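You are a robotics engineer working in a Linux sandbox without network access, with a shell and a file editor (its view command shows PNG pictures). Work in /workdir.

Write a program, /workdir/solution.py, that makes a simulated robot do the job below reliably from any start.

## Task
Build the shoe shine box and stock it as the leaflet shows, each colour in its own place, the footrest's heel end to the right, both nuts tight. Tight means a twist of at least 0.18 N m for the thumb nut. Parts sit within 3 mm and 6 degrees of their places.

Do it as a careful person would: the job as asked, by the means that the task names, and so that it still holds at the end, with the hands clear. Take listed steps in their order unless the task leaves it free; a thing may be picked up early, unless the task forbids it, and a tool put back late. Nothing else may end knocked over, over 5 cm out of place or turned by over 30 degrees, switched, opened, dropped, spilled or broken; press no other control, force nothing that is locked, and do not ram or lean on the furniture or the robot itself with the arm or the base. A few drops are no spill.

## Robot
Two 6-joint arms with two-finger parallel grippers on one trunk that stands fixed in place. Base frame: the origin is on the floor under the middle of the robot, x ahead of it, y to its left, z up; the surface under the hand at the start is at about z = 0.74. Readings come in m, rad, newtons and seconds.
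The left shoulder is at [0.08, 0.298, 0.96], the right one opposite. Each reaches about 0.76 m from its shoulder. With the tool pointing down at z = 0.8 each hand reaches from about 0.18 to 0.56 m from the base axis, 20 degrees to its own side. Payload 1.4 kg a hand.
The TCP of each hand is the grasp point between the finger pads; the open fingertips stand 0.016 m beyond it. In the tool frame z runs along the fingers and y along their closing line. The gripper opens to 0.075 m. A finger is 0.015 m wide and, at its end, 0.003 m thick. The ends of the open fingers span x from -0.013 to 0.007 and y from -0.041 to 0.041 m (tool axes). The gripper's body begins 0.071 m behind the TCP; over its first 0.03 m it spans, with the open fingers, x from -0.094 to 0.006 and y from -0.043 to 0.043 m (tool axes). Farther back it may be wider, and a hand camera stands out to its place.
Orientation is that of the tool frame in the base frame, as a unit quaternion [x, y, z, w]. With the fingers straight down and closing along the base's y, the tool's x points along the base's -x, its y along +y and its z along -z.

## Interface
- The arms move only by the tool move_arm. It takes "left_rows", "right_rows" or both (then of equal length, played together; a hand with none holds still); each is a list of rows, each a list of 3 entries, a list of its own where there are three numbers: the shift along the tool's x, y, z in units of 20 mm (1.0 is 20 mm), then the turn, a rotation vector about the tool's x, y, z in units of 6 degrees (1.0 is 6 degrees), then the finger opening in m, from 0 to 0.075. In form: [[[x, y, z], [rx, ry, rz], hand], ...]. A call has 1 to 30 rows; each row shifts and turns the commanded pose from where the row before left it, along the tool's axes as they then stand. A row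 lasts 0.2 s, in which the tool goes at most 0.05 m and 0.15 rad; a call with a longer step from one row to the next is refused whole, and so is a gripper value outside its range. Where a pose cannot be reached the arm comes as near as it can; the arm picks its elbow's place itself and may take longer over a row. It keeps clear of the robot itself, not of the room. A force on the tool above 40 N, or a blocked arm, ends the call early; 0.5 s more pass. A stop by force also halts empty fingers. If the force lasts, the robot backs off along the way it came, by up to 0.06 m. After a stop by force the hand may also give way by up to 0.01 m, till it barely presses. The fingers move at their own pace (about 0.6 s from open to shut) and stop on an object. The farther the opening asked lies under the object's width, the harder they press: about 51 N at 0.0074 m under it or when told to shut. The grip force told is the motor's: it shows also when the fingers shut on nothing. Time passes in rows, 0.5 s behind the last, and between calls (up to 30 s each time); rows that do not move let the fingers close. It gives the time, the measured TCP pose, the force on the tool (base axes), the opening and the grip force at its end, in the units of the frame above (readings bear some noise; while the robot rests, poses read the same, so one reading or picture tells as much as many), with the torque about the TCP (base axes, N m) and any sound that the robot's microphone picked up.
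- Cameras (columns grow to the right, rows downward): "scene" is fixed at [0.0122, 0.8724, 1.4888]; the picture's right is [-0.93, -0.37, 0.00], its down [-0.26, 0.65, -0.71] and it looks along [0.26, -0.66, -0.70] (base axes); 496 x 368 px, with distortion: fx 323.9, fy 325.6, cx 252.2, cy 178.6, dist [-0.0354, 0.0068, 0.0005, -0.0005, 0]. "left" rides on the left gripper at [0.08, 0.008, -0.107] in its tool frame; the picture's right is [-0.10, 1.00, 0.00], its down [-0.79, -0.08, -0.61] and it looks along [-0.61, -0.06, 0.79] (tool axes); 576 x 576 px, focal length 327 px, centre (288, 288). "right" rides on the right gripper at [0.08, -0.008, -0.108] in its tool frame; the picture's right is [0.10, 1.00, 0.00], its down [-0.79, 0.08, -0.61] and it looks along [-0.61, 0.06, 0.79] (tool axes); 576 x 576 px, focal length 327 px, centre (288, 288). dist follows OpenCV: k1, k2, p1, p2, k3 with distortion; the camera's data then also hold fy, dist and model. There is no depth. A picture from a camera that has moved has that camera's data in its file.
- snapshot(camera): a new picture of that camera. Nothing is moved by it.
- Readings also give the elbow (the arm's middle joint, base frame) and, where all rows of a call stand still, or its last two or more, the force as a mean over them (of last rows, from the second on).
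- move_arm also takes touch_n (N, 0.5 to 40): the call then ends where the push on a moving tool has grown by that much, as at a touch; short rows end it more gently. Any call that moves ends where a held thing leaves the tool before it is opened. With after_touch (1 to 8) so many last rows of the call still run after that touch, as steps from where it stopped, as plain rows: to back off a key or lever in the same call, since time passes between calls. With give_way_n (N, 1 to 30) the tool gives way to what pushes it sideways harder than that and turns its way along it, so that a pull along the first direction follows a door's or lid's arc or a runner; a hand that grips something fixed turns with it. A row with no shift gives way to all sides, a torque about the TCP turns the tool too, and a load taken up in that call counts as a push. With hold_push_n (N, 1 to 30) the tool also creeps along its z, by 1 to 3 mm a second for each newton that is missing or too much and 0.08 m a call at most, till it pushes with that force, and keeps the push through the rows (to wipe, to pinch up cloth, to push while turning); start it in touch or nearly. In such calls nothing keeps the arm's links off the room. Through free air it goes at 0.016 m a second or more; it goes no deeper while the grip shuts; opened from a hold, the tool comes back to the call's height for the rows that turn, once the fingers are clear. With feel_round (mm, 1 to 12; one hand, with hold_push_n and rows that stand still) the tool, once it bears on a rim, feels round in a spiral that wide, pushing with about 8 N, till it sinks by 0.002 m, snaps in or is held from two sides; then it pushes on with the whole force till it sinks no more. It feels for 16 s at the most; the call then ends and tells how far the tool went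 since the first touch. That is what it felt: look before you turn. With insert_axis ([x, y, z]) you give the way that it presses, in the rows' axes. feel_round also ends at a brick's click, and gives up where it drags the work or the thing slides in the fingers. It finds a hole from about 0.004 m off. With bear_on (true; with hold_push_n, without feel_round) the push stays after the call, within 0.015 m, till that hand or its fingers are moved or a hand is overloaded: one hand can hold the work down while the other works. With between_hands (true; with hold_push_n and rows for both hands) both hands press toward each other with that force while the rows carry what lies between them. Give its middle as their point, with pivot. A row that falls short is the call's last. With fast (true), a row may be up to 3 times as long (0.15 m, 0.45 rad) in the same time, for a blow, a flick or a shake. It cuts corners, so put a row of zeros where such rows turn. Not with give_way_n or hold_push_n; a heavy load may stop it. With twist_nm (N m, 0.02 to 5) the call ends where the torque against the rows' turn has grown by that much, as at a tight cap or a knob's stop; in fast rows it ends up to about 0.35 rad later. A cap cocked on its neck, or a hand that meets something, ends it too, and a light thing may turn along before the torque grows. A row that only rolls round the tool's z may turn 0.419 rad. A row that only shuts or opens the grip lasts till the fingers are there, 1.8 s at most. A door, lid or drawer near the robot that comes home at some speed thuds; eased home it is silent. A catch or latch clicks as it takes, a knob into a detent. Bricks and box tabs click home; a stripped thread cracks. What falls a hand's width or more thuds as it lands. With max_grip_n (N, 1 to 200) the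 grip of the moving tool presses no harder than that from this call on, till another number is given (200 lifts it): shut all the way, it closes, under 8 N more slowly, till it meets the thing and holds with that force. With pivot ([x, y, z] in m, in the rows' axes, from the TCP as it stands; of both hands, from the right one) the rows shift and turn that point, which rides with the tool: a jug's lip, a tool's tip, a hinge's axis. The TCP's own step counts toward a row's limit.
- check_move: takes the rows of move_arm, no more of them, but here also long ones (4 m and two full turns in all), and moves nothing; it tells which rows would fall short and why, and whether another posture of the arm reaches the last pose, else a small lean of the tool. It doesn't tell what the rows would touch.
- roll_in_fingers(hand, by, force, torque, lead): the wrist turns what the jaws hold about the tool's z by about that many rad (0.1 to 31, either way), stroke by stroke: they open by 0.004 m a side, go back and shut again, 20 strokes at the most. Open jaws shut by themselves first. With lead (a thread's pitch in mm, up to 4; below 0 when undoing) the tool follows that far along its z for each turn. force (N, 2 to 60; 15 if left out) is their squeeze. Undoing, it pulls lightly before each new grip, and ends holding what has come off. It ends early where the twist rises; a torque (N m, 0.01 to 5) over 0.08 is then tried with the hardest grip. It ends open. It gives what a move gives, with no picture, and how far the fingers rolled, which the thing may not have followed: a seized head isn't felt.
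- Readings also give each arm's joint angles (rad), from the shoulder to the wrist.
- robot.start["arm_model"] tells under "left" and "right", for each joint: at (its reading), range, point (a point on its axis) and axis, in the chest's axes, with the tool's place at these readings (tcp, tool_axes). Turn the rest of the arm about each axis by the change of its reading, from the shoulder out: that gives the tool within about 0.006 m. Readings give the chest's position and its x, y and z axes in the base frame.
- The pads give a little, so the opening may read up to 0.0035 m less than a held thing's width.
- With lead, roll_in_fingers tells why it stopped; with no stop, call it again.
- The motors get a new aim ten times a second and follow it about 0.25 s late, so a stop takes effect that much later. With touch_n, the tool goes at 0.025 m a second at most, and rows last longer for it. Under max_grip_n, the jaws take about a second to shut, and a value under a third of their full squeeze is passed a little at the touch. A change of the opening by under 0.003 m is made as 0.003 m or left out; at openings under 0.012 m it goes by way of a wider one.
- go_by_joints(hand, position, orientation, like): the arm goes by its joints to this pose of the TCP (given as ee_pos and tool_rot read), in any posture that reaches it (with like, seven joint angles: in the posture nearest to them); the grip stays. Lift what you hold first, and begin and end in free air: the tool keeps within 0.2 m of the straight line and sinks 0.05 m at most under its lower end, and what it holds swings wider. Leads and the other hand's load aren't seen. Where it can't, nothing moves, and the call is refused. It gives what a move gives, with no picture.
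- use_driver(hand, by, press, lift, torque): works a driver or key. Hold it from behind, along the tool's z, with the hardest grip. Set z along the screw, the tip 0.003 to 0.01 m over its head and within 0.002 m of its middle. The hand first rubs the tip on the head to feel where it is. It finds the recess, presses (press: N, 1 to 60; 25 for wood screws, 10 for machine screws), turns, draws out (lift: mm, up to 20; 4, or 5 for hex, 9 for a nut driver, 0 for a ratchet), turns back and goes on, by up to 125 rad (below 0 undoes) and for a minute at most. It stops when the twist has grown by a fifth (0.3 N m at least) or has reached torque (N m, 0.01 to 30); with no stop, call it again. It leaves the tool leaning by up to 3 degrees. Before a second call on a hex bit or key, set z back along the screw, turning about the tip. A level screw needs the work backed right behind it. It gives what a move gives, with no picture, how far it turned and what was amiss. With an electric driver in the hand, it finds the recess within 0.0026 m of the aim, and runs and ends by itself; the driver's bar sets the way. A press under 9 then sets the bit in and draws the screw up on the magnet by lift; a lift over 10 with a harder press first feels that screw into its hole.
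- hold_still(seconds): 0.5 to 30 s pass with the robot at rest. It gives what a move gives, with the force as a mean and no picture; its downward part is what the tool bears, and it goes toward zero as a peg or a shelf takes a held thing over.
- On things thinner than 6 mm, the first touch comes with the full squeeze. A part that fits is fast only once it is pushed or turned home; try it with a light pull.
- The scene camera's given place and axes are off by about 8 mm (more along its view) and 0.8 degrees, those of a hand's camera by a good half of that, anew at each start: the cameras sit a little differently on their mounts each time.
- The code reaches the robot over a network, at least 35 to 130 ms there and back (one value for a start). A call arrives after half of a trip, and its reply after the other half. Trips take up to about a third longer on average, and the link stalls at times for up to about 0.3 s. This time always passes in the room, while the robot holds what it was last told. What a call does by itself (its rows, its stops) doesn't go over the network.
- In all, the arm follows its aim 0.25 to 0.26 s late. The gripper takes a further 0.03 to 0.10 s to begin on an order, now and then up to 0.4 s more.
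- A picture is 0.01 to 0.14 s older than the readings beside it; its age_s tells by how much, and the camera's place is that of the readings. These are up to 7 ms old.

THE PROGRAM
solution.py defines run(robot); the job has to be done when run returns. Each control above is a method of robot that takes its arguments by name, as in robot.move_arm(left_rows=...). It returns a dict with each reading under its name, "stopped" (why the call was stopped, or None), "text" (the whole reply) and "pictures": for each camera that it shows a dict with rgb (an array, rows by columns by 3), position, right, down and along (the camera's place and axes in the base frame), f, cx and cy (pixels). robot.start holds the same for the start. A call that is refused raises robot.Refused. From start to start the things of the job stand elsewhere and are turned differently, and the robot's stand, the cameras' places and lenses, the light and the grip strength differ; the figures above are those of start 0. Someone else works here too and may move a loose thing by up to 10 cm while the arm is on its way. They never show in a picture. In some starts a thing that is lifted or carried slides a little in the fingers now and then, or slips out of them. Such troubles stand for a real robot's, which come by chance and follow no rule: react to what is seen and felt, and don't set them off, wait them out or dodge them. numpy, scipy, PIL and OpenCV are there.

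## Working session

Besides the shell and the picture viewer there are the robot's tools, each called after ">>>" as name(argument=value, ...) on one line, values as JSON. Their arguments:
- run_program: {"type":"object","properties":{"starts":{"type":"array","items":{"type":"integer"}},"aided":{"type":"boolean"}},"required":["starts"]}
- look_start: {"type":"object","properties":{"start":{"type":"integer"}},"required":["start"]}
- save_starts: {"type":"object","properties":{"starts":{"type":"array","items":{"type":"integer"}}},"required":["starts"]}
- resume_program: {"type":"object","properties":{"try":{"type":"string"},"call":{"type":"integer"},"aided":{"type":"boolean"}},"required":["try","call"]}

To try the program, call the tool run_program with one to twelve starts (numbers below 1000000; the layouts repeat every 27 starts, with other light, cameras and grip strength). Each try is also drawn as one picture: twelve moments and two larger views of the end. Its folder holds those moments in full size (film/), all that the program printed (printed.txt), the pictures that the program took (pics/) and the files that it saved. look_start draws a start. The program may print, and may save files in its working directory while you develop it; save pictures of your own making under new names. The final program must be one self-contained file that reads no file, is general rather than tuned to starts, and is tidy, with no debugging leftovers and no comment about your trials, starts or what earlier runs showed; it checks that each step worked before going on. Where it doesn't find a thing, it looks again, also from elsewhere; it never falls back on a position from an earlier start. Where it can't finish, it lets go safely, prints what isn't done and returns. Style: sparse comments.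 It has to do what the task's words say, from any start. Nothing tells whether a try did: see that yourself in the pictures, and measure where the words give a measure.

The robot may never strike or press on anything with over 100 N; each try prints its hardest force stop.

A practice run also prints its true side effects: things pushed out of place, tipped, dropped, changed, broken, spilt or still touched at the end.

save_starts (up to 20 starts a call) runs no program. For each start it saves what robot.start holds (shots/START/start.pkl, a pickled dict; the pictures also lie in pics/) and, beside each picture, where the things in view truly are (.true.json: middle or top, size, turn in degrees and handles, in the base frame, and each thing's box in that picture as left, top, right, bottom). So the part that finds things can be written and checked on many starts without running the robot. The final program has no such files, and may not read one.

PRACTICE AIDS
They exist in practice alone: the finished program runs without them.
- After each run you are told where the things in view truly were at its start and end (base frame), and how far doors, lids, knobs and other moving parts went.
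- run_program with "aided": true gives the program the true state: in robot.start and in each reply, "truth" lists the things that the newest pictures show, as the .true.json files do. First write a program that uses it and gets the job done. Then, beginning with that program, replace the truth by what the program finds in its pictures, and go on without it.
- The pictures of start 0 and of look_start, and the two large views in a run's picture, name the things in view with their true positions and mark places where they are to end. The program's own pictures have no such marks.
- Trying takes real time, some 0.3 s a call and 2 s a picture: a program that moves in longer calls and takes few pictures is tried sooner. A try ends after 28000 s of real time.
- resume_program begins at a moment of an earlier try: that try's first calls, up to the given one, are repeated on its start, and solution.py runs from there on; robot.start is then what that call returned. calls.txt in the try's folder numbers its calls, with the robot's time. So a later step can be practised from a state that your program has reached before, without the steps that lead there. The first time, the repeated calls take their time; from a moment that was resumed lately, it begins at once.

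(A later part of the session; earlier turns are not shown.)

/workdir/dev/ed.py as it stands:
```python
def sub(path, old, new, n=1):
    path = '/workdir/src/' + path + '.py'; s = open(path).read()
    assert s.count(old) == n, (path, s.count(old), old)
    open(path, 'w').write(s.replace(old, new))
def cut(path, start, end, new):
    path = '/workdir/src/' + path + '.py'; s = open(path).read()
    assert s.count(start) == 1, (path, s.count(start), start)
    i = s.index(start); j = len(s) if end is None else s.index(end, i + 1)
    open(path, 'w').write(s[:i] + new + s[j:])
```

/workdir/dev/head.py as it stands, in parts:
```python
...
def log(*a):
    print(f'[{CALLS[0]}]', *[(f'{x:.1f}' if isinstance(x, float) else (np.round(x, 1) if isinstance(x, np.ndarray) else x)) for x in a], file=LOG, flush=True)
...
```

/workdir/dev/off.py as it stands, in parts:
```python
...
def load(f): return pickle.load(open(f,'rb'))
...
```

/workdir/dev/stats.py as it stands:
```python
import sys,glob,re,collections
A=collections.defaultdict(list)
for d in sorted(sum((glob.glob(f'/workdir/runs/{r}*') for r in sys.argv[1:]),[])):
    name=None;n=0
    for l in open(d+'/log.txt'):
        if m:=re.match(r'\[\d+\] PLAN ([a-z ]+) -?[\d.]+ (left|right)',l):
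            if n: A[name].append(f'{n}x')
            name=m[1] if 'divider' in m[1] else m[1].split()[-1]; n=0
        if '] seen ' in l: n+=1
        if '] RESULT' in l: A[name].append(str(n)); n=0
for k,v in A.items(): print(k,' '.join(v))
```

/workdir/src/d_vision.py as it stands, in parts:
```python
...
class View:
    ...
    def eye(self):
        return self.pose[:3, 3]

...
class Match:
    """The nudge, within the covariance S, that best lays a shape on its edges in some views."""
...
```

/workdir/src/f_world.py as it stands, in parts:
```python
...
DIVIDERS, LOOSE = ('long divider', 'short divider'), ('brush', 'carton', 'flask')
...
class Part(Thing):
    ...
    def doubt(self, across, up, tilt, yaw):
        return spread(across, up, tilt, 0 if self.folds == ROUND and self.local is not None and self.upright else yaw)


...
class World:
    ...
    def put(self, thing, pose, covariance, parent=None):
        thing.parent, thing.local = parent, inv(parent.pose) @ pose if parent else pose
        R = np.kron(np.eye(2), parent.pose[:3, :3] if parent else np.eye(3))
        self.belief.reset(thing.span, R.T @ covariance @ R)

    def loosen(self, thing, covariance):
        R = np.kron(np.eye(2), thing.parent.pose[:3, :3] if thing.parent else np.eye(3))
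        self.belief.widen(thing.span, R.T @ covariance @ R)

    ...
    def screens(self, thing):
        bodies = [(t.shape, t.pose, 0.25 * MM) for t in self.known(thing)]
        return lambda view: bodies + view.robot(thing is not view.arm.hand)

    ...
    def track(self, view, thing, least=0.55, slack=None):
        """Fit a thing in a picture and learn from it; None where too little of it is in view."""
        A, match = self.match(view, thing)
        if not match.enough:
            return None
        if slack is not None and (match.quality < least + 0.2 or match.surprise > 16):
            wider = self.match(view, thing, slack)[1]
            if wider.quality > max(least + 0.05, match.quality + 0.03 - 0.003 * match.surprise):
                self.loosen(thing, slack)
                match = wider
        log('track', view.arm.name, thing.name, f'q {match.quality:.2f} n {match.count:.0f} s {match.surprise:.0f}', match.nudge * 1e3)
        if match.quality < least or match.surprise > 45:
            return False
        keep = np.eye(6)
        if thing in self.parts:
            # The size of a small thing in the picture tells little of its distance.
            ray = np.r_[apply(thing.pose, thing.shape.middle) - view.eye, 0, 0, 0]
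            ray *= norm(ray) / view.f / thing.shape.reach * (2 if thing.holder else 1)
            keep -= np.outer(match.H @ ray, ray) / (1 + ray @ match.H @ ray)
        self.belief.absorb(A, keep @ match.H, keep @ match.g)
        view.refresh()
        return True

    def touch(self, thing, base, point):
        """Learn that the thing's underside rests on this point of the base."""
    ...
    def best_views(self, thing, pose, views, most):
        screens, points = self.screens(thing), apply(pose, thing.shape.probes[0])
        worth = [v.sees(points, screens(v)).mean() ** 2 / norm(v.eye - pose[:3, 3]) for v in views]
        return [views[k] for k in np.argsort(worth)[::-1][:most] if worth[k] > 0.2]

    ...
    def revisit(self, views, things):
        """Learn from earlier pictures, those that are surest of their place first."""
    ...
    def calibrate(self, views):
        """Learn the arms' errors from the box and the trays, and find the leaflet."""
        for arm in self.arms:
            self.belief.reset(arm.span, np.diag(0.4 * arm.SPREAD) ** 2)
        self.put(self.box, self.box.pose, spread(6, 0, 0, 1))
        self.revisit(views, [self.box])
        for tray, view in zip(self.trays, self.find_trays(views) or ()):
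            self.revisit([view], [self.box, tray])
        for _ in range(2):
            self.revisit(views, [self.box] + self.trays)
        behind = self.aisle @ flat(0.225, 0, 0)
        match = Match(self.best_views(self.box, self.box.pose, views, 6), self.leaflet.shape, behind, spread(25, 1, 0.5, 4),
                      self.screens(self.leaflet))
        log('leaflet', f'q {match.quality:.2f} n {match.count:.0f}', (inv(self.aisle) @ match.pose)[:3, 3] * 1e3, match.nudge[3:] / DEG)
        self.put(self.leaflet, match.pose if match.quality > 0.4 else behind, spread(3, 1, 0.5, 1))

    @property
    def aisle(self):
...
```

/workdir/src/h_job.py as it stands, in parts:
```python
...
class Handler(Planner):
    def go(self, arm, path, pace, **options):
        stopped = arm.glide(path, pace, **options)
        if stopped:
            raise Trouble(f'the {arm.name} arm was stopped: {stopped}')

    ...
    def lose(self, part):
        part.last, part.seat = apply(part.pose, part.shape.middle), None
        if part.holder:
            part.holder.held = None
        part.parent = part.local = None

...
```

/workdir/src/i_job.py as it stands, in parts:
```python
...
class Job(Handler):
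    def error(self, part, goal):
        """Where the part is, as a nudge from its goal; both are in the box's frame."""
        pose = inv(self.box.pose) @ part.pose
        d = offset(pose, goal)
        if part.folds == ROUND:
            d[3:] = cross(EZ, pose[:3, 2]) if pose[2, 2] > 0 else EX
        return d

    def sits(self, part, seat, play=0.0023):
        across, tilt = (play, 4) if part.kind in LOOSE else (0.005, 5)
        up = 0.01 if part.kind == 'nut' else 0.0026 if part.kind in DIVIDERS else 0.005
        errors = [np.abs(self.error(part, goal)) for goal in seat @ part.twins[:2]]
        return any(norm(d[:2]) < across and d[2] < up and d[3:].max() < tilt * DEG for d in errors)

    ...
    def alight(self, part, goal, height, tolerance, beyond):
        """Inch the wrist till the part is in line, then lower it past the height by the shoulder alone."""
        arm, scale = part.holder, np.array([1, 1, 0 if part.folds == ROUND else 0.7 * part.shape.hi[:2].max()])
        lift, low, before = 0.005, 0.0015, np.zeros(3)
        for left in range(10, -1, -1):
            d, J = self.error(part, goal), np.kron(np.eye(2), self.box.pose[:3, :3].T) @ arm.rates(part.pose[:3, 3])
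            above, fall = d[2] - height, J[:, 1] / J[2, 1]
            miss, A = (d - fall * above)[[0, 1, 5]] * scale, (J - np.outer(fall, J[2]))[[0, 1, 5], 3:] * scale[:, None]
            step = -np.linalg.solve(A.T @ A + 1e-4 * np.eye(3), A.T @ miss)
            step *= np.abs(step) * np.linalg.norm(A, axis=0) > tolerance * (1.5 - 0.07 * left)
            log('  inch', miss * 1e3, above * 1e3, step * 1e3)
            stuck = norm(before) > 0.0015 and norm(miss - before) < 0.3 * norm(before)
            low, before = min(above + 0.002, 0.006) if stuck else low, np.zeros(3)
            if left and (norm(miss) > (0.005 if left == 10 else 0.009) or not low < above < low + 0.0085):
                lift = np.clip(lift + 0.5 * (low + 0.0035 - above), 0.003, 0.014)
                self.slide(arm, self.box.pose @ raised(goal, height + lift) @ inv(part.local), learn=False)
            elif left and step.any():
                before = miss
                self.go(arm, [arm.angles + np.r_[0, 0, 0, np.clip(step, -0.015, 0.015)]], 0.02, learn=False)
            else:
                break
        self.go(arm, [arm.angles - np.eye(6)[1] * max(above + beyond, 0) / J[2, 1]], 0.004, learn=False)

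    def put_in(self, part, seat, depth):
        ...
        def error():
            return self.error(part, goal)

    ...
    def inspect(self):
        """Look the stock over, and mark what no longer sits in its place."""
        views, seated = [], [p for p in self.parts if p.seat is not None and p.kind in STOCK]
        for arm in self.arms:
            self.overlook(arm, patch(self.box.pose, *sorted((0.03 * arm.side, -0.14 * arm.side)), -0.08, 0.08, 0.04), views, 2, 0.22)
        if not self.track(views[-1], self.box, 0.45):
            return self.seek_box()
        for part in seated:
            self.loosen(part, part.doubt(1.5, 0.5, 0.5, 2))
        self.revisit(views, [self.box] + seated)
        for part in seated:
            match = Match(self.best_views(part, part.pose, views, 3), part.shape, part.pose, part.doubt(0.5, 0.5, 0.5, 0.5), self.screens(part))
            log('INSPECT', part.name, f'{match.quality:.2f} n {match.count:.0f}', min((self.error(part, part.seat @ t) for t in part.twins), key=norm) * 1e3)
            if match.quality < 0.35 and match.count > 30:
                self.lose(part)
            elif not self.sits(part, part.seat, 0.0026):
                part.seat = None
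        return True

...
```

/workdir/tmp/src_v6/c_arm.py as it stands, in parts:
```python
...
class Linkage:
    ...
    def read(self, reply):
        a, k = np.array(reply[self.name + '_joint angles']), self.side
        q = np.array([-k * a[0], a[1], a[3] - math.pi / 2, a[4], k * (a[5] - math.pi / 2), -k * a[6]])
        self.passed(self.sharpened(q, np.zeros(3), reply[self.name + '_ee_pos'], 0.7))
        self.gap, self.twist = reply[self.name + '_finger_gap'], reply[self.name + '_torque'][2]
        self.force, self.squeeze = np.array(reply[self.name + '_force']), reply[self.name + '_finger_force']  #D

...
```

```bash
cd /workdir; export OMP_NUM_THREADS=1 OPENBLAS_NUM_THREADS=1; cat > tmp/e.py <<'E'
exec(open('/workdir/dev/ed.py').read())
cut('i_job','''        for part in seated:
            self.loosen(part, part.doubt(1.5''','''        return True

    def complete''','''        self.revisit(views, [self.box])
        for part in seated:
            near = self.best_views(part, part.pose, views, 4)
            stay, moved = (Match(near, part.shape, part.pose, part.doubt(k, 0.4 * k, 0.5 * k, k), self.screens(part)) for k in (0.8, 2.5))
            if moved.count > 60 and moved.quality > max(0.55, stay.quality + 0.25):
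                self.put(part, moved.pose, part.doubt(0.7, 0.7, 0.7, 0.7), self.box)
            log('INSPECT', part.name, f'{stay.quality:.2f} {moved.quality:.2f} n {stay.count:.0f}', min((self.error(part, part.seat @ t) for t in part.twins), key=norm) * 1e3)
            if max(stay.quality, moved.quality - 0.2) < 0.35 and stay.count > 30:
                self.lose(part)
            elif not self.sits(part, part.seat, 0.0027):
                part.seat = None
''')
sub('i_job','play=0.0023','play=0.002')
E
python3 tmp/e.py; for s in 81 92 105 95 86 88 98 102 101 90 93 104; do echo == $s; grep -E "TROUBLE|PUSH|pushed|said|RESULT.*False|TIGHT|Trace" runs/030_start$s/log.txt | grep -v "brush cannot be reached" | grep -v "twist\|torque against" | cut -c1-170 | head -24; done; python3 dev/stats.py 030
```

```text
== 81
[205] TROUBLE fitting the black brush the black brush does not go in
[338] PUSH blue carton right [ 776.  -110.6  803.7] [ 16.2  85.9 -58.4   1.6   9.  -84.6] [ -48.9    3.5    0.    -0.     0.  -690.9]
[345] pushed [10.1 -6.7 -0.1  4.   0.8 75.4]
[345] PUSH blue carton right [ 713.3 -118.7  806.7] [ 19.3  73.3 -46.4  11.3 -19.   14.2] [ -37.7   31.1    0.    -0.     0.  -690.9]
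[351] pushed False
[461] TROUBLE fitting the black jar the black jar is not where it was
[1090]   said move_arm stopped in row 3 (left hand): the torque grew by the amount asked; the commanded pose is now the measured one
[1098] TIGHT
[1175]   said move_arm stopped in row 3 (left hand): the torque grew by the amount asked; the commanded pose is now the measured one
[1184] TIGHT
== 92
[219] PUSH blue carton right [ 759.  -124.8  808.1] [ 16.5  78.  -45.5  -9.  -11.1   4.9] [ -14.2    1.     0.     0.     0.  -197.4]
[225] pushed [  8.1  -4.2   0.1  -4.3   2.1 117.9]
[225] PUSH blue carton right [ 702.  -163.4  794.1] [ 17.2  66.1 -25.5  -3.7 -11.1 -36.8] [  16.7   61.2    0.     0.     0.  -427.4]
[231] pushed [ -8.4   2.6  -0.    0.5  -1.3 386.5]
[231] PUSH blue carton right [756.8 -66.7 808.2] [ 18.6  83.8 -57.3  -3.5   0.4   0.2] [ -20.8    4.8    0.     0.     0.  -296.1]
[237] pushed [ 14.6  -5.5   0.3  -1.2   6.3 255.1]
[237] PUSH blue carton right [749.2 -69.6 808.5] [ 18.5  79.4 -48.4  -8.    0.3   0.2] [ -13.9    3.1    0.     0.     0.  -197.4]
[243] pushed [ 10.9  -4.    0.2   0.8   0.1 157.2]
[243] PUSH blue carton right [744.9 -71.5 808.7] [ 18.5  77.4 -44.3 -10.1   0.3   0.2] [ -13.8    3.7    0.     0.     0.  -197.4]
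[249] pushed [ 3.7 -2.8 -0.1  5.2 -0.3 97.7]
[249] PUSH blue carton left [668.    5.3 766.8] [-16.5  80.4 -32.7 -22.2 -27.2 -68.2] [  13.3   -5.1    0.     0.     0.  -197.4]
[256] pushed [ 1.  -0.  -0.2  0.8 -7.5 15.6]
[270] PUSH blue carton right [739.2 -80.6 806. ] [ 18.   78.  -49.6   0.6   0.2   0.2] [ -12.3    7.2    0.     0.    -0.  -197.4]
[276] pushed [  0.2  -3.9  -0.1  -3.6   3.2 116.4]
[276] PUSH blue carton left [685.1  14.8 785.1] [-22.9  70.9 -28.  -12.4 -19.7  55.7] [  11.6   -8.2    0.     0.    -0.  -197.4]
[283] pushed [ 1.5  0.9 -0.1  3.1  2.4 22. ]
[765]   said move_arm stopped in row 3 (left hand): the torque grew by the amount asked; the commanded pose is now the measured one
[775] TIGHT
[852]   said move_arm stopped in row 4 (right hand): the torque grew by the amount asked; the commanded pose is now the measured one
[862] TIGHT
== 105
[279] PUSH green carton right [ 758.5 -186.7  805.6] [  9.2  77.6 -49.    0.2   0.2  -0.2] [ -19.7    8.1    0.     0.     0.  -296.1]
[285] pushed [ 10.4  -6.2   1.2   5.4   1.1 143.5]
[285] PUSH green carton right [ 743.6 -185.7  806.8] [  5.3  75.5 -45.6   1.2  21.3 -12.2] [ -18.2   11.     0.    -0.    -0.  -296.1]
[291] pushed [  6.8  -6.1  -0.2  -0.4  -1.1 151.9]
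[291] PUSH green carton right [ 683.8 -100.6  769.7] [ 22.6  68.3 -18.6 -13.8  -4.3 -76.9] [  25.   -25.1    0.    -0.    -0.  -493.5]
[297] pushed [-4.5  6.3 -0.   0.4  1.6 29. ]
[648]   said move_arm stopped in row 3 (left hand): the torque grew by the amount asked; the commanded pose is now the measured one
[658] TIGHT
[735]   said move_arm stopped in row 3 (right hand): the torque grew by the amount asked; the commanded pose is now the measured one
[745] TIGHT
== 95
[270] PUSH green carton right [ 787.3 -404.4  803.9] [ -8.7  81.9 -49.3  -9.4  -8.7  48.3] [  -4.6   20.8    0.     0.    -0.  -296.1]
[277] pushed [ 2.5 -8.4 -0.1 -0.7 -7.3 88.3]
[591]   said move_arm stopped in row 3 (left hand): the torque grew by the amount asked; the commanded pose is now the measured one
[601] TIGHT
[678]   said move_arm stopped in row 3 (right hand): the torque grew by the amount asked; the commanded pose is now the measured one
[687] TIGHT
== 86
[208] PUSH blue carton right [ 752.  -267.6  805.3] [ -3.4  77.  -49.    6.2  31.4 -19.1] [-19.5  -8.6   0.   -0.    0.  296.1]
[214] pushed [  -1.1    2.6    0.1    2.   -12.  -157.7]
[214] PUSH blue carton right [ 672.5 -348.5  778. ] [ -8.9  58.6  -9.1 -11.   20.2 -15.2] [ 35.7  33.6   0.   -0.   -0.  691. ]
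[220] pushed [  1.   -3.9   0.3 -11.9   6.2  36.4]
[700]   said move_arm stopped in row 6 (left hand): the torque grew by the amount asked; the commanded pose is now the measured one
[710] TIGHT
[787]   said move_arm stopped in row 4 (right hand): the torque grew by the amount asked; the commanded pose is now the measured one
[796] TIGHT
== 88
[253] PUSH green carton right [ 729.3 -317.5  807. ] [  2.4  72.1 -44.    9.9 -19.5  14.2] [ -30.    18.7    0.     0.     0.  -493.5]
[259] pushed [  5.4 -11.7  -0.2  -2.3   1.3 110. ]
[553]   said move_arm stopped in row 5 (left hand): the torque grew by the amount asked; the commanded pose is now the measured one
[562] TIGHT
[635]   said move_arm stopped in row 4 (right hand): the torque grew by the amount asked; the commanded pose is now the measured one
[645] TIGHT
== 98
[153]   said move_arm stopped in row 5 (right hand): the held thing left the tool; the commanded pose is now the measured one
[154] TROUBLE fitting the black brush the right arm was stopped: stopped in row 5 (right hand): the held thing left the tool; the commanded pose is now the measured one
[325] PUSH blue carton right [ 692.5 -224.2  811. ] [ 14.2  68.9 -40.   18.5 -37.   32.5] [-33.3 -11.6   0.    0.    0.  493.5]
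[331] pushed [ -2.5   3.3   0.1   0.6   0.5 -60.1]
[337] TROUBLE fitting the blue carton the blue carton was missed
[347] PUSH blue carton right [ 653.9 -222.2  813.1] [ 13.4  62.8 -34.   27.8 -30.5  36.8] [-13.3  -4.9   0.   -0.   -0.  197.4]
[353] pushed [  6.3   2.5  -0.2  -1.5   1.  -97.1]
[773]   said move_arm stopped in row 26 (left hand): the torque grew by the amount asked; the commanded pose is now the measured one
[782] TIGHT
[881]   said move_arm stopped in row 27 (right hand): the torque grew by the amount asked; the commanded pose is now the measured one
[893] TIGHT
== 102
[247] PUSH green carton right [ 713.9 -430.8  806.5] [ -5.8  73.5 -46.2  14.7 -28.7  22.2] [ -25.    25.     0.     0.    -0.  -493.5]
[253] pushed [  3.5 -12.7  -0.2  -3.    4.6 145.6]
[581]   said move_arm stopped in row 3 (left hand): the torque grew by the amount asked; the commanded pose is now the measured one
[591] TIGHT
[664]   said move_arm stopped in row 3 (right hand): the torque grew by the amount asked; the commanded pose is now the measured one
[674] TIGHT
== 101
[339] TROUBLE fitting the flask the flask does not go in
[951]   said move_arm stopped in row 8 (left hand): the torque grew by the amount asked; the commanded pose is now the measured one
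[971]   said move_arm stopped in row 3 (left hand): the torque grew by the amount asked; the commanded pose is now the measured one
[978] TIGHT
[1058]   said move_arm stopped in row 5 (right hand): the torque grew by the amount asked; the commanded pose is now the measured one
[1078]   said move_arm stopped in row 6 (right hand): the torque grew by the amount asked; the commanded pose is now the measured one
[1095] TIGHT
== 90
[705]   said move_arm stopped in row 3 (left hand): the torque grew by the amount asked; the commanded pose is now the measured one
[714] TIGHT
[789]   said move_arm stopped in row 3 (right hand): the torque grew by the amount asked; the commanded pose is now the measured one
[800] TIGHT
[930] PUSH brown brush left [574.2 749.  761.2] [ 39.6  74.4 -16.2 -35.2  -7.3  83.2] [  1.4  36.9   0.    0.    0.  512.3]
[933] TROUBLE fitting the brown brush the brown brush is not where it was
== 93
[117] TROUBLE fitting the short divider the short divider cannot be put in as it is held
[596]   said move_arm stopped in row 5 (left hand): the torque grew by the amount asked; the commanded pose is now the measured one
[608] TIGHT
[702]   said move_arm stopped in row 4 (right hand): the torque grew by the amount asked; the commanded pose is now the measured one
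[712] TIGHT
== 104
[247] TROUBLE fitting the flask the flask is not where it was
[620]   said move_arm stopped in row 4 (left hand): the torque grew by the amount asked; the commanded pose is now the measured one
[630] TIGHT
[715]   said move_arm stopped in row 24 (right hand): the torque grew by the amount asked; the commanded pose is now the measured one
[725] TIGHT
long divider 1 1 1 1 1 1 1 1 1 1 1 1
short divider 1 1 1 1 1 1 1 1 1 1 1 1 1 1 1 1 1 1 1 1 1 1 1 1
brush 2 1 1 1 1 1 1 1 1 1 1 1 1 3 1 1 5x 5 2 1 1 1 1 1 1 1 1 1 1 1 1 1 1 1 1 1 1 1 1 1 1 1 1 1 1 1 1 1 1 1
carton 1 1 2 1 1 1 1 1 1 1 1 1 1 1 1 1 1 1 1 1 1 1 1 3 1 1 1 1 1 1 1
flask 5x 2 2 1 1 1 1 1 1 1 1 1 1 1 1 1 1
jar 1 1 1 1 1 1 1 1 1 1 1 1 1 1 1 1 1 1 1 1 1 1 1 1 1 1 1 1 1 1 1 1 1 1 1 1 1 1 1 1 1 1 1 1 1 1 1 1
dauber 1 1 1 1 1 1 2 1 1 1 1 1 1 1 1 1 1 1 1 1 1 1 1 1
upright 1 1 1 1 1 1 1 1 1 1 1 3 1 1 1 1 1 1 1 1 1 1 1 1
footrest 1 1 1 1 1 1 1 1 1 1 1 1
nut 1 1 1 1 1 1 1 1 1 1 1 1 1 1 1 1 1 1 1 1 1 1 1 2
```

```bash
cd /workdir; awk -F'[][]' '$2>=140 && $2<=290' runs/030_start81/log.txt | grep -E "PLAN|gripped|in hand|low|tried|down|seen|REFIT|RESULT|TROUBLE" | cut -c1-130 | head -70; echo; awk -F'[][]' '$2>=260 && $2<=370' runs/030_start101/log.txt | grep -E "PLAN|gripped|in hand|low|tried|down|seen|REFIT|RESULT|TROUBLE" | cut -c1-130 | head -50
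```

```text
[143] gripped 47.3 50.7 [ 1.5 -0.4  1.4  0.1 -3.5  0.4]
[145] in hand [ 1.6 -0.   0.8 -6.6  1.3  1.4]
[149] low [  2.    0.   31.5  -3.1 -10.7  -1.5]
[153] tried [-0.2  0.2 30.8 -1.2 -4.2 -1.4] [-1.6 -2.3 -0.4]
[155] seen [  1.8  -0.1  29.8  -5.4 -13.1   0.5]
[162] low [ 1.2  0.4 36.3 -0.3 -0.2 -0.8]
[165] tried [-1.4  1.5 37.  -2.  11.2  2.1] [-2.4 -3.3 -0.9]
[167] seen [-1.3 -0.3 37.2 -3.4  7.8  3.8]
[174] low [-0.5  0.6 38.5 -0.6  4.8  1.2]
[177] tried [ 0.8 -1.3 31.2 -5.1 -1.9  1.5] [-0.8 -1.3  0. ]
[179] seen [ 2.5 -1.  30.6 -6.4 -5.2  1.8]
[186] low [ 0.6  0.8 36.2  0.8  2.2 -0.2]
[191] tried [ 0.3 -0.1 28.6 -7.8  2.2  4.6] [ 3.   3.  -0.3]
[193] seen [  2.   -2.2  27.5 -11.5  -6.2   6.7]
[200] low [-2.   2.1 38.7  4.6  8.3 -1.7]
[202] tried [-1.7  1.2 30.9 -3.1  3.8  1.5] [1.5 2.1 0. ]
[204] seen [  1.6  -1.3  27.8 -10.1  -8.3   3.3]
[205] TROUBLE fitting the black brush the black brush does not go in
[207] PLAN black brush 2.1 right [-29.6   0.2  49.9] 47.3 42.6 (0, 0) False False
[211] low [-2.9  2.7 46.1  7.9 14.3 -2.1]
[214] tried [ 1.9  0.9 30.5 -3.3 -2.6 -1.4] [-1.9 -2.4 -0.9]
[216] seen [ 3.1 -0.8 29.8 -6.  -7.4 -1. ]
[223] low [ 2.6  0.  36.2 -1.4 -3.7 -0.3]
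[225] tried [-0.5  1.3 33.8  0.3  8.3  1.7] [-3.3 -5.1 -0.9]
[227] seen [ 0.7 -0.4 33.6 -2.7  2.8  3.7]
[234] low [-0.3  1.8 40.4  3.4  3.3 -3.8]
[239] tried [ 0.8  0.9 31.7 -2.2 -4.7 -0.6] [-1.  -0.9 -0.8]
[241] seen [  3.   -0.9  29.7  -7.  -12.2   2. ]
[248] low [ 1.2 -0.  36.9  0.2  2.   1.3]
[253] tried [ 1.   1.  30.5 -4.8 -6.2 -1.3] [1.1 0.8 1. ]
[255] seen [ 1.8 -0.6 29.7 -7.8 -9.5  1.5]
[262] low [-1.4  1.7 41.2  4.   8.5 -3.2]
[266] tried [  2.7  -1.4  26.8 -12.5 -10.6   3.4] [ 2.2  5.  -0.3]
[279] seen [ 0.9  0.3  0.3 -4.5 -5.7 -6. ]
[282] RESULT black brush [ 0.7  0.2 -0.  -3.6  5.2 -3.6]
[282] PLAN brown brush 1.7 right [-3.8  0.  49.6] 48.0 28.0 (0, 0) False False
[286] gripped 47.3 50.8 [-0.8 -0.7 -1.5  0.6  2.9 -0.9]
[288] in hand [ -1.5  -0.   -0.7   2.1 -12.1  -1.9]

[260] RESULT blue carton [-0.3 -0.1 -0.2  1.3 -0.7 -2.1]
[260] PLAN flask 1.0 right [ 6.6 -0.  46.5] 48.0 56.0 (0, 0) [ 580. -160.  744.] False
[265] gripped 47.8 29.4 [ 1.7 -0.8  3.9 -1.2 -5.7 -1.9]
[267] in hand [ 4.   0.5 -0.1  5.5 -5.7 12.7]
[274] PLAN flask 1.6 right [ 4.6 -0.  54.6] 48.0 35.0 (0, 0) False False
[279] gripped 47.8 29.7 [ 0.6  0.4 -1.7  0.9 -4.  -0.2]
[281] in hand [ 0.   0.1 -1.4 -1.5  9.1  1.5]
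[285] low [ 1.  -2.9 34.6 -7.3 -5.1  1.7]
[287] tried [-0.1 -2.4 29.1 -9.4 -6.3  4. ] [-2.4 -1.7 -2. ]
[289] seen [  1.9  -3.1  29.1 -11.2 -12.    3.2]
[296] low [ 0.1 -0.7 37.2  0.8  2.9  2.1]
[298] tried [ 0.7 -1.4 29.2 -8.1 -1.3  1.7] [-6.6 -3.2 -0.9]
[300] seen [ 1.6 -2.9 28.9 -9.7 -5.7  1.6]
[307] low [-0.1  0.4 40.2  4.5  2.2 -1. ]
[311] tried [ 0.8  0.1 29.7 -7.2 -3.5 -1.4] [-4.5 -1.6 -1.9]
[313] seen [ 1.1 -1.2 29.8 -7.9 -6.2  1.3]
[320] low [-1.   1.6 41.9  6.2  4.6 -1.4]
[325] tried [ 0.3 -2.  28.9 -9.4 -5.2 -0.4] [-1.6 -1.4 -2.6]
[327] seen [  2.4  -2.3  27.7 -10.9  -9.7  -2.4]
[334] low [ 0.4 -1.3 37.  -5.1  0.4  0.2]
[336] tried [  0.3  -1.8  28.9 -11.5  -2.4   0.8] [-4.7 -2.  -1.4]
[338] seen [  1.9  -3.1  28.5 -15.   -6.4  -0.3]
[339] TROUBLE fitting the flask the flask does not go in
[341] PLAN flask 2.1 right [ 2.8 -0.1 53. ] 47.8 35.6 (0, 0) False False
[345] low [-0.3 -0.8 35.2 -0.4  3.1  1.2]
[347] tried [-0.2 -0.4 28.5 -3.8  3.5  0.8] [ 4.2  2.3 -1.6]
[349] seen [  1.6  -3.6  26.6 -13.9   3.5  -0.9]
[356] low [-1.   0.2 39.2  4.4  2.3  1.2]
[360] tried [-0.5 -0.6 27.9 -7.7 -4.9  0.3] [-3.3 -1.6 -2. ]
[363] down [-0.9  0.6  2.5  2.9  3.3  0.3] [-4.  -2.3 -1.9]
[365] seen [ 0.  -0.8  2.2  2.5 -6.6 -1.9]
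[368] RESULT flask [-0.2 -1.2 -0.   1.2 -7.3  4.1]
[368] PLAN green carton 1.1 right [18.  -0.  47.2] 48.0 49.0 (0, 0) [ 580. -160.  744.] False
```

```bash
cd /workdir; cat src/e_motion.py; awk -F'[][]' '($2>=160 && $2<=165)||($2>=223 && $2<=225)' runs/030_start81/log.txt | grep -v track | cut -c1-170
```

```text
# ---------------------------------------------------------------- moving an arm

OPEN, MOTOR = 0.075, 0.07
STIFFNESS = np.array([80, 80, 80, 20, 10, 10])


def tool_down(x, y, z, yaw=0.0, pitch=0.0):
    return frame((x, y, z), turn(EZ * yaw * DEG) @ turn(-EY * pitch * DEG) @ DOWN)


def between(corners, step=0.03):
    """Joint angles along straight lines through the corners."""
    path = [corners[0][None]]
    for a, b in zip(corners[:-1], corners[1:]):
        n = int(np.abs(b - a).max() / step) + 1
        path.append(a + np.outer(np.arange(1, n + 1) / n, b - a))
    return np.vstack(path)


def paced(path, pace):
    """The path cut into rows that start and end gently."""
    T = chain(path)[0]
    steps = np.maximum(np.linalg.norm(np.diff(T[:, :3, 3], axis=0), axis=1),
                       np.linalg.norm(np.diff(T[:, :3, :3], axis=0), axis=(1, 2)) / 4.5)
    way = np.r_[0, np.cumsum(steps + 1e-9)]
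    for n in itertools.count(1):
        k = np.arange(n)
        speeds = np.minimum(1, np.minimum(0.4 * (k + 1), 0.3 * (n - k)))
        if speeds.sum() * pace >= way[-1]:
            at = np.r_[0, np.cumsum(speeds)] / speeds.sum() * way[-1]
            return np.column_stack([np.interp(at, way, joint) for joint in path.T])


def droop(angles):
    """How far the joints trail under one newton of weight at the TCP."""
    T, points, axes = chain(angles)
    return cross(axes, T[..., None, :3, 3] - points)[..., 2] / STIFFNESS


class Arm(Linkage):
    """Follows paths of true joint angles, aiming ahead of each joint by what friction and load take."""

    def __init__(self, name, world):
        super().__init__(name, world.robot.start)
        self.world, self.aim, self.opening, self.white = world, self.q, OPEN, None
        self.drag, self.bias, self.load = MM * np.array([5.3, 13.5, 8, 6, 6.7, 6.6]), np.zeros(6), 0.0
        self.hand, self.held = Thing('hand', make_hand(75)), None
        self.hand.parent, self.hand.local = self, np.eye(4)

    def limits(self, margin=0.0):
        """The range of the true joint angles; the robot keeps to its limits by its readings."""
        error = self.errors[self.OFFSET]
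        return LIMIT + (np.maximum(error, -0.03) + margin, np.minimum(error, 0.03) - margin)

    def solve(self, T):
        return solve_chain(inv(self.stand) @ T, self.limits())

    def tool_at(self, angles):
        return self.stand @ chain(angles)[0]

    def trim(self, angles):
        return self.bias + (self.load + (self.held.weight if self.held else 0)) * droop(angles)

    def bodies(self, angles=None, radius_mm=42):
        T, points, axes = chain(self.angles if angles is None else angles)
        points[5] += MOTOR * axes[4]
        T, points, across = self.stand @ T, apply(self.stand, points), self.stand[:3, :3] @ axes[1]
        found = [(make_hand(round(self.gap / MM)), T), (make_stalk(), T)]
        for a, b in zip(points[1:], points[2:]):
            z = unit(b - a)
            found.append((make_link(round(norm(b - a) / MM), radius_mm), frame(a, np.c_[cross(across, z), across, z])))
        return found

    def anchor(self):
        """Make the commanded pose the one that is read, which also ends any push."""
        aim = np.clip(self.q, LIMIT[0] + 0.01, LIMIT[1] - 0.01)
        T = self.foot @ chain(aim)[0]
        with suppress(self.world.robot.Refused):
            self.world.call('go_by_joints', hand=self.name, position=T[:3, 3].tolist(),
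                            orientation=Rotation.from_matrix(T[:3, :3]).as_quat().tolist())
            self.aim = aim

    def send(self, aims, opening=None, **options):
        """Play one row for each aim, changing the opening on the way; tells why the arm was stopped, if it was."""
        aims = np.clip(aims, LIMIT[0] + 0.004, LIMIT[1] - 0.004)
        poses = chain(np.vstack([self.aim, aims]))[0]
        steps = [inv(a) @ b for a, b in zip(poses[:-1], poses[1:])]
        rows = []
        for D in steps:
            shift, w = D[:3, 3], turn_of(D[:3, :3])
            n = int(max(norm(shift) / 0.049, norm(w) / 0.148)) + 1
            rows += [[(turn(-w * k / n) @ shift / n / 0.02).tolist(), (w / n / (6 * DEG)).tolist(), self.opening] for k in range(n)]
        if opening is not None:
            self.opening = float(np.clip(opening, 0, OPEN))
            for row in rows[len(rows) // 3:]:
                row[2] = self.opening
        for i in range(0, len(rows), 30):
            reply = self.world.call('move_arm', **{self.name + '_rows': rows[i:i + 30]}, **options)
            astray = 'out of reach' in reply['text'] or (i + 30 >= len(rows) and np.abs(aims[-1] - self.q).max() > 0.3)
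            if reply['stopped'] or astray:
                self.aim = self.q
                self.anchor()
                return reply['stopped'] or 'it fell short'
        self.aim = aims[-1]

    def glide(self, path, pace=0.034, learn=True, **options):
        """Follow the path at the pace, or with none, in one row for each of its points."""
        path = np.vstack([self.angles, path])
        path = paced(between(path), pace) if pace else path
        runs, run, last = [], np.zeros(6), path[0]
        for angles in path[1:]:
            step = (angles - last) * (np.abs(angles - last) > 0.4 * MM)
            run, last = step + run * (step * run >= 0), last + step
            runs.append(run)
        ways, far = np.sign(runs), np.abs(run) > 0.012
        reads = path[1:] - self.bent(path[1:], np.where(ways, ways, self.slack))
        aims = reads + ways * self.drag * np.interp(np.abs(runs), (0, 0.006, 0.06), (0.55, 0.95, 1.15))
        aims = np.vstack([aims, aims[-1], aims[-1], reads[-1]])
        stopped = self.send(aims + self.trim(aims), **options)
        if not stopped:
            self.slack = np.where(far, ways[-1], self.slack)
            miss, give = learn * far * np.clip(reads[-1] - self.q, -0.008, 0.008), far * droop(self.q)
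            log('glide', learn and json.dumps([self.name, self.held and self.held.kind, round(self.load, 3), *[np.round(x * 1e3, 1).tolist() for x in (self.q, run, reads[-1] - self.q, self.bias, self.drag, self.trim(self.q))]]))
            self.load = np.clip(self.load + 0.45 * miss @ give / (give @ give + 0.004 ** 2), -2, 2)
            self.bias += 0.12 * miss
            self.drag += 0.06 * miss * ways[-1]
        return stopped

    def line(self, *poses):
        """Joint angles along straight lines of the tool from where it is through these poses."""
        way = [self.pose]
        for T in poses:
            start, d = way[-1], offset(T, way[-1])
            n = int(max(norm(d[:3]) / 0.005, norm(d[3:]) / 0.03)) + 1
            way += [nudged(start, d * k / n) for k in range(1, n + 1)]
        return np.clip(self.solve(np.array(way[1:]))[0], *self.limits())

    def grip(self, opening, **options):
        self.send([self.aim], opening, **options)
[160] glide ["left", null, 0.46, [477.7, -540.8, 780.5, 721.1, -342.0, 527.0], [-131.4, -453.6, 635.4, -596.2, -300.0, 230.0], [-1.6, -0.0, 6.6, -2.2, 5.1, -3.0], [0.3, 2
[162] glide ["left", null, 0.274, [603.5, -83.8, 161.2, 1326.7, -33.1, 294.9], [124.5, 451.7, -622.8, 597.1, 307.4, -235.6], [-1.5, -7.3, -3.0, -2.7, 0.9, -4.5], [0.1, 2.
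[162] low [ 1.2  0.4 36.3 -0.3 -0.2 -0.8]
[162]   inch [ 2.5 -0.2 -0. ] 5.3 [-11.7   0.    0. ]
[163] glide False
[163]   inch [ 0.   1.8 -0. ] 8.4 [0.  6.8 0. ]
[164] glide False
[164]   inch [-0.1  1.   0.1] 9.4 [0. 0. 0.]
[165] glide False
[165] tried [-1.4  1.5 37.  -2.  11.2  2.1] [-2.4 -3.3 -0.9]
[223] glide ["left", null, 0.309, [600.5, -87.0, 162.8, 1325.5, -29.5, 284.1], [128.2, 452.1, -629.5, 601.8, 304.2, -239.1], [2.0, -4.0, -4.8, -1.4, -3.0, 4.6], [-0.8, 0.
[223] low [ 2.6  0.  36.2 -1.4 -3.7 -0.3]
[223]   inch [ 3.8 -0.5 -0. ] 5.2 [-18.    4.6   0. ]
[224] glide False
[224]   inch [0.4 0.4 0.1] 4.0 [-0.  0.  0.]
[225] glide False
[225] tried [-0.5  1.3 33.8  0.3  8.3  1.7] [-3.3 -5.1 -0.9]
```

```bash
cd /workdir; export OMP_NUM_THREADS=1 OPENBLAS_NUM_THREADS=1; cat > tmp/e.py <<'E'
exec(open('/workdir/dev/ed.py').read())
sub('i_job','''        self.go(arm, [arm.angles - np.eye(6)[1] * max(above + beyond, 0) / J[2, 1]], 0.004, learn=False)
''','''        for gain in (1, 2):
            self.go(arm, [arm.angles - np.eye(6)[1] * gain * max(above + beyond, 0) / J[2, 1]], 0.004, learn=False)
            above = self.error(part, goal)[2] - height
            log('  sunk', above * 1e3)
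            if above < (-0.003 if height and part.kind in LOOSE else 0.003):
                break
''')
E
python3 tmp/e.py; cp -r src tmp/src_v7; cat dev/top2.py | head -30; ls -d runs/*start4 runs/*start31 runs/*start58 2>/dev/null; python3 - <<'E'
import json,glob
for s in (4,31):
    for f in glob.glob(f'/workdir/shots/{s}/pics/*scene*.true.json'):
        d=json.load(open(f)); d=d if isinstance(d,list) else d.get('things',d)
        for t in d: print(s,str(t)[:170])
E
```

```text
exec(open('/workdir/dev/mock.py').read())
def top(job,label,extra=()):
    im=np.full((400,400,3),255,np.uint8); a=job.right.stand[:2,3]
    px=lambda p:np.rint(np.c_[200-(p[:,1]-a[1]-.02)*750,400-(p[:,0]-.36)*750]).astype(np.int32)
    for t in job.known():
        for h in t.shape.hulls:
            c=(200,0,0) if t.name=='blue carton' else (0,150,0) if t.name=='green carton' else (0,0,200) if t.name=='flask' else (90,90,90)
            cv2.polylines(im,[cv2.convexHull(px(apply(t.pose,h)))],True,c,1,cv2.LINE_AA)
    for sh,T in extra:
        for h in sh.hulls: cv2.polylines(im,[cv2.convexHull(px(apply(T,h)))],True,(0,160,255),1,cv2.LINE_AA)
    for r in (.6,.7,.775): cv2.circle(im,tuple(px(a[None])[0].tolist()),int(r*750),(200,200,200),1,cv2.LINE_AA)
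    cv2.putText(im,label,(5,18),0,.6,(0,0,0),2); return im
if sys.argv[0].endswith('top2.py'):
    L=layouts(); ims=[]
    for l in map(int,sys.argv[1:]):
        job=fresh(restore(f'/workdir/runs/{L[l]}/box.pk')); ims.append(top(job,str(l)))
        print(l,[(p.name[:5],round(norm((p.pose[:3,3]-job.right.stand[:3,3])[:2]),3),round(wrap(yaw_of(p.pose)-math.atan2(*(p.pose[:3,3]-job.right.stand[:3,3])[1::-1]),math.pi)/DEG)) for p in job.parts if p.kind in('carton','flask')])
    mont(ims,'/workdir/tmp/a.png',4,1)
runs/021_start4
runs/022_start4
runs/023_start4
runs/024_start4
runs/026_start4
4 {'name': 'shine box', 'centre': [0.567, 0.048, 0.76], 'size': [0.332, 0.194, 0.04], 'yaw': -86.0, 'tilt': 0, 'foot_top_z': [0.74, 0.78], 'box': [171, 123, 281, 217]}
4 {'name': 'long divider', 'centre': [0.512, 0.472, 0.761], 'size': [0.269, 0.005, 0.031], 'yaw': 179.0, 'tilt': 0, 'foot_top_z': [0.746, 0.777], 'box': [93, 228, 140, 309]
4 {'name': 'short divider', 'centre': [0.436, 0.428, 0.761], 'size': [0.005, 0.123, 0.031], 'yaw': -91.0, 'tilt': 0, 'foot_top_z': [0.746, 0.777], 'box': [130, 262, 154, 30
4 {'name': 'upright', 'centre': [0.54, 0.377, 0.814], 'size': [0.016, 0.05, 0.137], 'yaw': -91.0, 'tilt': 0, 'foot_top_z': [0.746, 0.883], 'box': [122, 228, 145, 249]}
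4 {'name': 'short divider', 'centre': [0.586, 0.426, 0.761], 'size': [0.005, 0.123, 0.031], 'yaw': -91.0, 'tilt': 0, 'foot_top_z': [0.746, 0.777], 'box': [106, 220, 130, 25
4 {'name': 'upright', 'centre': [0.625, 0.375, 0.814], 'size': [0.016, 0.05, 0.137], 'yaw': -91.0, 'tilt': 0, 'foot_top_z': [0.746, 0.883], 'box': [108, 202, 131, 225]}
4 {'name': 'footrest', 'centre': [0.509, 0.297, 0.767], 'size': [0.336, 0.05, 0.026], 'yaw': -1.0, 'tilt': 0, 'foot_top_z': [0.754, 0.78], 'box': [134, 184, 205, 288]}
4 {'name': 'cream jar', 'centre': [0.428, -0.324, 0.767], 'size': [0.04, 0.04, 0.046], 'yaw': -131.0, 'tilt': 0, 'foot_top_z': [0.744, 0.79], 'box': [341, 134, 356, 152]}
4 {'name': 'cream jar', 'centre': [0.443, -0.186, 0.767], 'size': [0.04, 0.04, 0.046], 'yaw': -8.0, 'tilt': 0, 'foot_top_z': [0.744, 0.79], 'box': [303, 154, 318, 171]}
4 {'name': 'cream jar', 'centre': [0.426, -0.394, 0.767], 'size': [0.04, 0.04, 0.046], 'yaw': -81.0, 'tilt': 0, 'foot_top_z': [0.744, 0.79], 'box': [357, 123, 374, 140]}
4 {'name': 'cream jar', 'centre': [0.429, -0.254, 0.767], 'size': [0.04, 0.04, 0.046], 'yaw': -56.0, 'tilt': 0, 'foot_top_z': [0.744, 0.79], 'box': [323, 146, 339, 163]}
4 {'name': 'dauber', 'centre': [0.36, -0.338, 0.785], 'size': [0.024, 0.024, 0.078], 'yaw': 89.0, 'tilt': 0, 'foot_top_z': [0.746, 0.824], 'box': [363, 148, 374, 159]}
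4 {'name': 'dauber', 'centre': [0.375, -0.173, 0.783], 'size': [0.024, 0.024, 0.078], 'yaw': 108.0, 'tilt': 0, 'foot_top_z': [0.744, 0.822], 'box': [317, 174, 328, 186]}
4 {'name': 'shine brush', 'centre': [0.517, -0.291, 0.768], 'size': [0.078, 0.048, 0.048], 'yaw': -1.0, 'tilt': 0, 'foot_top_z': [0.744, 0.792], 'box': [310, 111, 337, 142]
4 {'name': 'shine brush', 'centre': [0.516, -0.379, 0.768], 'size': [0.078, 0.048, 0.048], 'yaw': -1.0, 'tilt': 0, 'foot_top_z': [0.744, 0.792], 'box': [331, 98, 359, 128]}
4 {'name': 'shine brush', 'centre': [0.574, -0.215, 0.768], 'size': [0.078, 0.048, 0.048], 'yaw': 1.0, 'tilt': 0, 'foot_top_z': [0.744, 0.792], 'box': [281, 111, 306, 140]}
31 {'name': 'shine box', 'centre': [0.567, 0.048, 0.76], 'size': [0.332, 0.194, 0.04], 'yaw': -86.0, 'tilt': 0, 'foot_top_z': [0.74, 0.78], 'box': [174, 136, 287, 230]}
31 {'name': 'long divider', 'centre': [0.512, 0.472, 0.761], 'size': [0.269, 0.005, 0.031], 'yaw': 179.0, 'tilt': 0, 'foot_top_z': [0.746, 0.777], 'box': [89, 233, 138, 312]
31 {'name': 'short divider', 'centre': [0.436, 0.428, 0.761], 'size': [0.005, 0.123, 0.031], 'yaw': -91.0, 'tilt': 0, 'foot_top_z': [0.746, 0.777], 'box': [128, 262, 155, 30
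31 {'name': 'upright', 'centre': [0.54, 0.377, 0.814], 'size': [0.016, 0.05, 0.137], 'yaw': -91.0, 'tilt': 0, 'foot_top_z': [0.746, 0.883], 'box': [125, 217, 145, 251]}
31 {'name': 'short divider', 'centre': [0.586, 0.426, 0.761], 'size': [0.005, 0.123, 0.031], 'yaw': -91.0, 'tilt': 0, 'foot_top_z': [0.746, 0.777], 'box': [103, 224, 127, 26
31 {'name': 'upright', 'centre': [0.625, 0.375, 0.814], 'size': [0.016, 0.05, 0.137], 'yaw': -91.0, 'tilt': 0, 'foot_top_z': [0.746, 0.883], 'box': [110, 196, 128, 229]}
31 {'name': 'footrest', 'centre': [0.509, 0.297, 0.767], 'size': [0.336, 0.05, 0.026], 'yaw': -1.0, 'tilt': 0, 'foot_top_z': [0.754, 0.78], 'box': [133, 193, 211, 288]}
31 {'name': 'cream jar', 'centre': [0.428, -0.324, 0.767], 'size': [0.04, 0.04, 0.046], 'yaw': -131.0, 'tilt': 0, 'foot_top_z': [0.744, 0.79], 'box': [345, 140, 360, 159]}
31 {'name': 'cream jar', 'centre': [0.443, -0.186, 0.767], 'size': [0.04, 0.04, 0.046], 'yaw': -8.0, 'tilt': 0, 'foot_top_z': [0.744, 0.79], 'box': [309, 158, 323, 177]}
31 {'name': 'cream jar', 'centre': [0.426, -0.394, 0.767], 'size': [0.04, 0.04, 0.046], 'yaw': -81.0, 'tilt': 0, 'foot_top_z': [0.744, 0.79], 'box': [360, 130, 375, 149]}
31 {'name': 'cream jar', 'centre': [0.429, -0.254, 0.767], 'size': [0.04, 0.04, 0.046], 'yaw': -56.0, 'tilt': 0, 'foot_top_z': [0.744, 0.79], 'box': [328, 150, 343, 169]}
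31 {'name': 'dauber', 'centre': [0.36, -0.338, 0.785], 'size': [0.024, 0.024, 0.078], 'yaw': 89.0, 'tilt': 0, 'foot_top_z': [0.746, 0.824], 'box': [369, 145, 378, 162]}
31 {'name': 'dauber', 'centre': [0.375, -0.173, 0.783], 'size': [0.024, 0.024, 0.078], 'yaw': 108.0, 'tilt': 0, 'foot_top_z': [0.744, 0.822], 'box': [326, 168, 335, 189]}
31 {'name': 'shine brush', 'centre': [0.517, -0.291, 0.768], 'size': [0.078, 0.048, 0.048], 'yaw': -1.0, 'tilt': 0, 'foot_top_z': [0.744, 0.792], 'box': [312, 123, 339, 152]
31 {'name': 'shine brush', 'centre': [0.516, -0.379, 0.768], 'size': [0.078, 0.048, 0.048], 'yaw': -1.0, 'tilt': 0, 'foot_top_z': [0.744, 0.792], 'box': [332, 112, 359, 140]
31 {'name': 'shine brush', 'centre': [0.574, -0.215, 0.768], 'size': [0.078, 0.048, 0.048], 'yaw': 1.0, 'tilt': 0, 'foot_top_z': [0.744, 0.792], 'box': [283, 124, 309, 152]}
```

```bash
cd /workdir; export OMP_NUM_THREADS=1 OPENBLAS_NUM_THREADS=1; python3 dev/top2.py 4 11 24 0; cat dev/mock.py; sed -n '/^def make_hand/,/^def make_stalk/p' src/b_parts.py; sed -n '/^def hand_balls/,/^$/p' src/b_parts.py; grep -n "LIMIT\|^LINKS\|^PAD" src/c_arm.py src/b_parts.py | head -8
```

```text
4 [('flask', 0.586, 7), ('blue ', 0.581, -2), ('green', 0.77, 64)]
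11 [('flask', 0.592, 3), ('blue ', 0.698, 74), ('green', 0.609, -14)]
24 [('flask', 0.578, 9), ('blue ', 0.572, -1), ('green', 0.697, 63)]
0 [('flask', 0.511, -2), ('blue ', 0.711, 87), ('green', 0.545, -20)]
exec(open('/workdir/dev/off.py').read())
CALLS=[0]
def save(*a): pass
class Bot:
    class Refused(Exception): pass
class Mock(Job):
    """Kinematics only: no contacts, and every fit succeeds."""
    n=0; clock=0; want=0.026; turns=0
    def call(s,control,**k):
        s.n+=1; s.clock+=.7
        for a in s.arms:
            if k.get('hand')==a.name: a.cmd=a.q
            rows=k.get(a.name+'_rows')
            if rows:
                assert len(rows)<=30; s.clock+=.2*len(rows)
                T=chain(a.cmd)[0]
                for sh,w,g in rows:
                    assert norm(sh)<=2.5 and norm(w)*6*DEG<=.15
                    T=T@frame(np.array(sh)*.02,turn(np.array(w)*6*DEG)); a.cmd=aim=solve_chain(T)[0]
                    aim=aim-(a.held.weight*droop(aim) if a.held else 0); a.passed(np.clip(a.q,aim-a.drag*.9,aim+a.drag*.9))
                a.gap=g or s.want; a.twist=.4
        stop=None
        if 'twist_nm' in k:
            s.turns+=1; stop='torque' if s.turns%3==0 else None
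        return {'stopped':stop,'text':''}
    def grasp(s,arm,part,grasp,width,skew=(0,0)): s.want=width; Job.grasp(s,arm,part,grasp,width,skew)
    def hand_over(s,part,leg): s.want=leg.taker.width; Job.hand_over(s,part,leg)
    def picture(s,arm,*a): s.n+=1; return View(arm,dict(rgb=np.zeros((576,576,3),np.uint8),f=327,cx=288,cy=288),[])
    def track(s,*a,**k): return True
    def refit(s,v,part,starts,S,*a):
        if len(starts)<4 and part.parent is s.box: s.put(part,starts[0],S,part.parent)
    def nut_height(s,arm,nut): Job.nut_height(s,arm,nut); return .001
def fresh(job,cls=Mock):
    for p in job.parts+[job.box]:
        f=Part(p.kind); p.usual,p.spare,p.squeeze,p.shape=f.usual,f.spare,f.squeeze,f.shape; p.tight=False; p.holds=[]; p.unsure=False; p.weight=f.weight; p.last=getattr(p,'last',None)
    for a in job.arms: a.load,a.drag,a.bias=0,MM*np.array([5.3,13.5,8,6,6.7,6.6]),np.zeros(6)
    job.berth=job.box.pose; job.left.cmd=job.left.aim; job.right.cmd=job.right.aim; job.__class__=cls; job.robot=Bot
    return job
def only(*keys):
    global log
    def log(*a):
        if a[0] in keys: print(*[(f'{x:.1f}' if isinstance(x,float) else (np.round(x,1) if isinstance(x,np.ndarray) else x)) for x in a])
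if __name__=='__main__' and sys.argv[0].endswith('mock.py'):
    only('TROUBLE','stroke',*os.environ.get('K','').split())
    for run in sys.argv[1:]:
        job=fresh(restore(glob.glob(f'/workdir/runs/{run}*/box.pk')[0])); print(run); t=time.time()
        for step in job.open_steps(): job.install(*step)
        print(job.n,'calls',round(job.clock),'s',round(time.time()-t),'cpu')
        job.wind_up()
def make_hand(gap_mm):
    s = Shape(None)
    for side in (1, -1):
        rings = finger_rings(gap_mm * MM, side)
        for i, j in ((0, 2), (2, 4), (4, 5), (5, 7)):
            s.solid(np.vstack(rings[i:j + 1]))
        for a, b in zip(rings[:4], rings[1:5]):
            s.line(a[1], b[1])
            s.line(a[3], b[3])
        s.line(rings[0][0], rings[0][1], weight=2)
    s.block(-94, 6, -43, 43, -95, -64, edges=False)
    s.rod(-44, 0, -215, -95, 32, ends=(0, 0), weight=0)
    return s.done()


@cache
def hand_balls(gap_mm):
    """Balls (x, y, z, radius) that cover a hand with its camera; the fingers' come first."""
    balls, sections = [], np.array(FINGER[::-1])
    for z in (13.8, 10, 5.5, 0, -6, -13, -21, -31, -43, -57):
        back, inner, outer = (np.interp(z, sections[:, 0], sections[:, k]) for k in (1, 2, 3))
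        r = (outer - inner) / 2
        for x in np.linspace(back + r, FINGER_FRONT - r, 1 + math.ceil((FINGER_FRONT - back - 2 * r) / (2 + 1.5 * r))):
            balls += [(x, side * (gap_mm / 2 + inner + r), z, r) for side in (1, -1)]
    balls += [(x, y, -80, 16) for x in (-81, -62, -44, -26, -7) for y in (-29, -10, 10, 29)]
    balls += [(-44, 0, z, r) for z, r in ((-115, 34), (-145, 36), (-175, 44))]
    balls += [(x, 0, -115, 12) for x in (0, 20, 40, 60)] + [(86, y, -116, 19) for y in (-7, 7)]
    return np.array(balls) * MM


@cache
def make_stalk():
def hand_balls(gap_mm):
    """Balls (x, y, z, radius) that cover a hand with its camera; the fingers' come first."""
    balls, sections = [], np.array(FINGER[::-1])
    for z in (13.8, 10, 5.5, 0, -6, -13, -21, -31, -43, -57):
        back, inner, outer = (np.interp(z, sections[:, 0], sections[:, k]) for k in (1, 2, 3))
        r = (outer - inner) / 2
        for x in np.linspace(back + r, FINGER_FRONT - r, 1 + math.ceil((FINGER_FRONT - back - 2 * r) / (2 + 1.5 * r))):
            balls += [(x, side * (gap_mm / 2 + inner + r), z, r) for side in (1, -1)]
    balls += [(x, y, -80, 16) for x in (-81, -62, -44, -26, -7) for y in (-29, -10, 10, 29)]
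    balls += [(-44, 0, z, r) for z, r in ((-115, 34), (-145, 36), (-175, 44))]
    balls += [(x, 0, -115, 12) for x in (0, 20, 40, 60)] + [(86, y, -116, 19) for y in (-7, 7)]
    return np.array(balls) * MM

src/c_arm.py:6:LIMIT = np.array([[-1.7, -1.536, -1.22, -1.536, -1.536, -2.059], [1.7, 2.059, 1.483, 1.536, 1.536, 2.059]])
src/c_arm.py:38:def solve_chain(T, limits=LIMIT):
```

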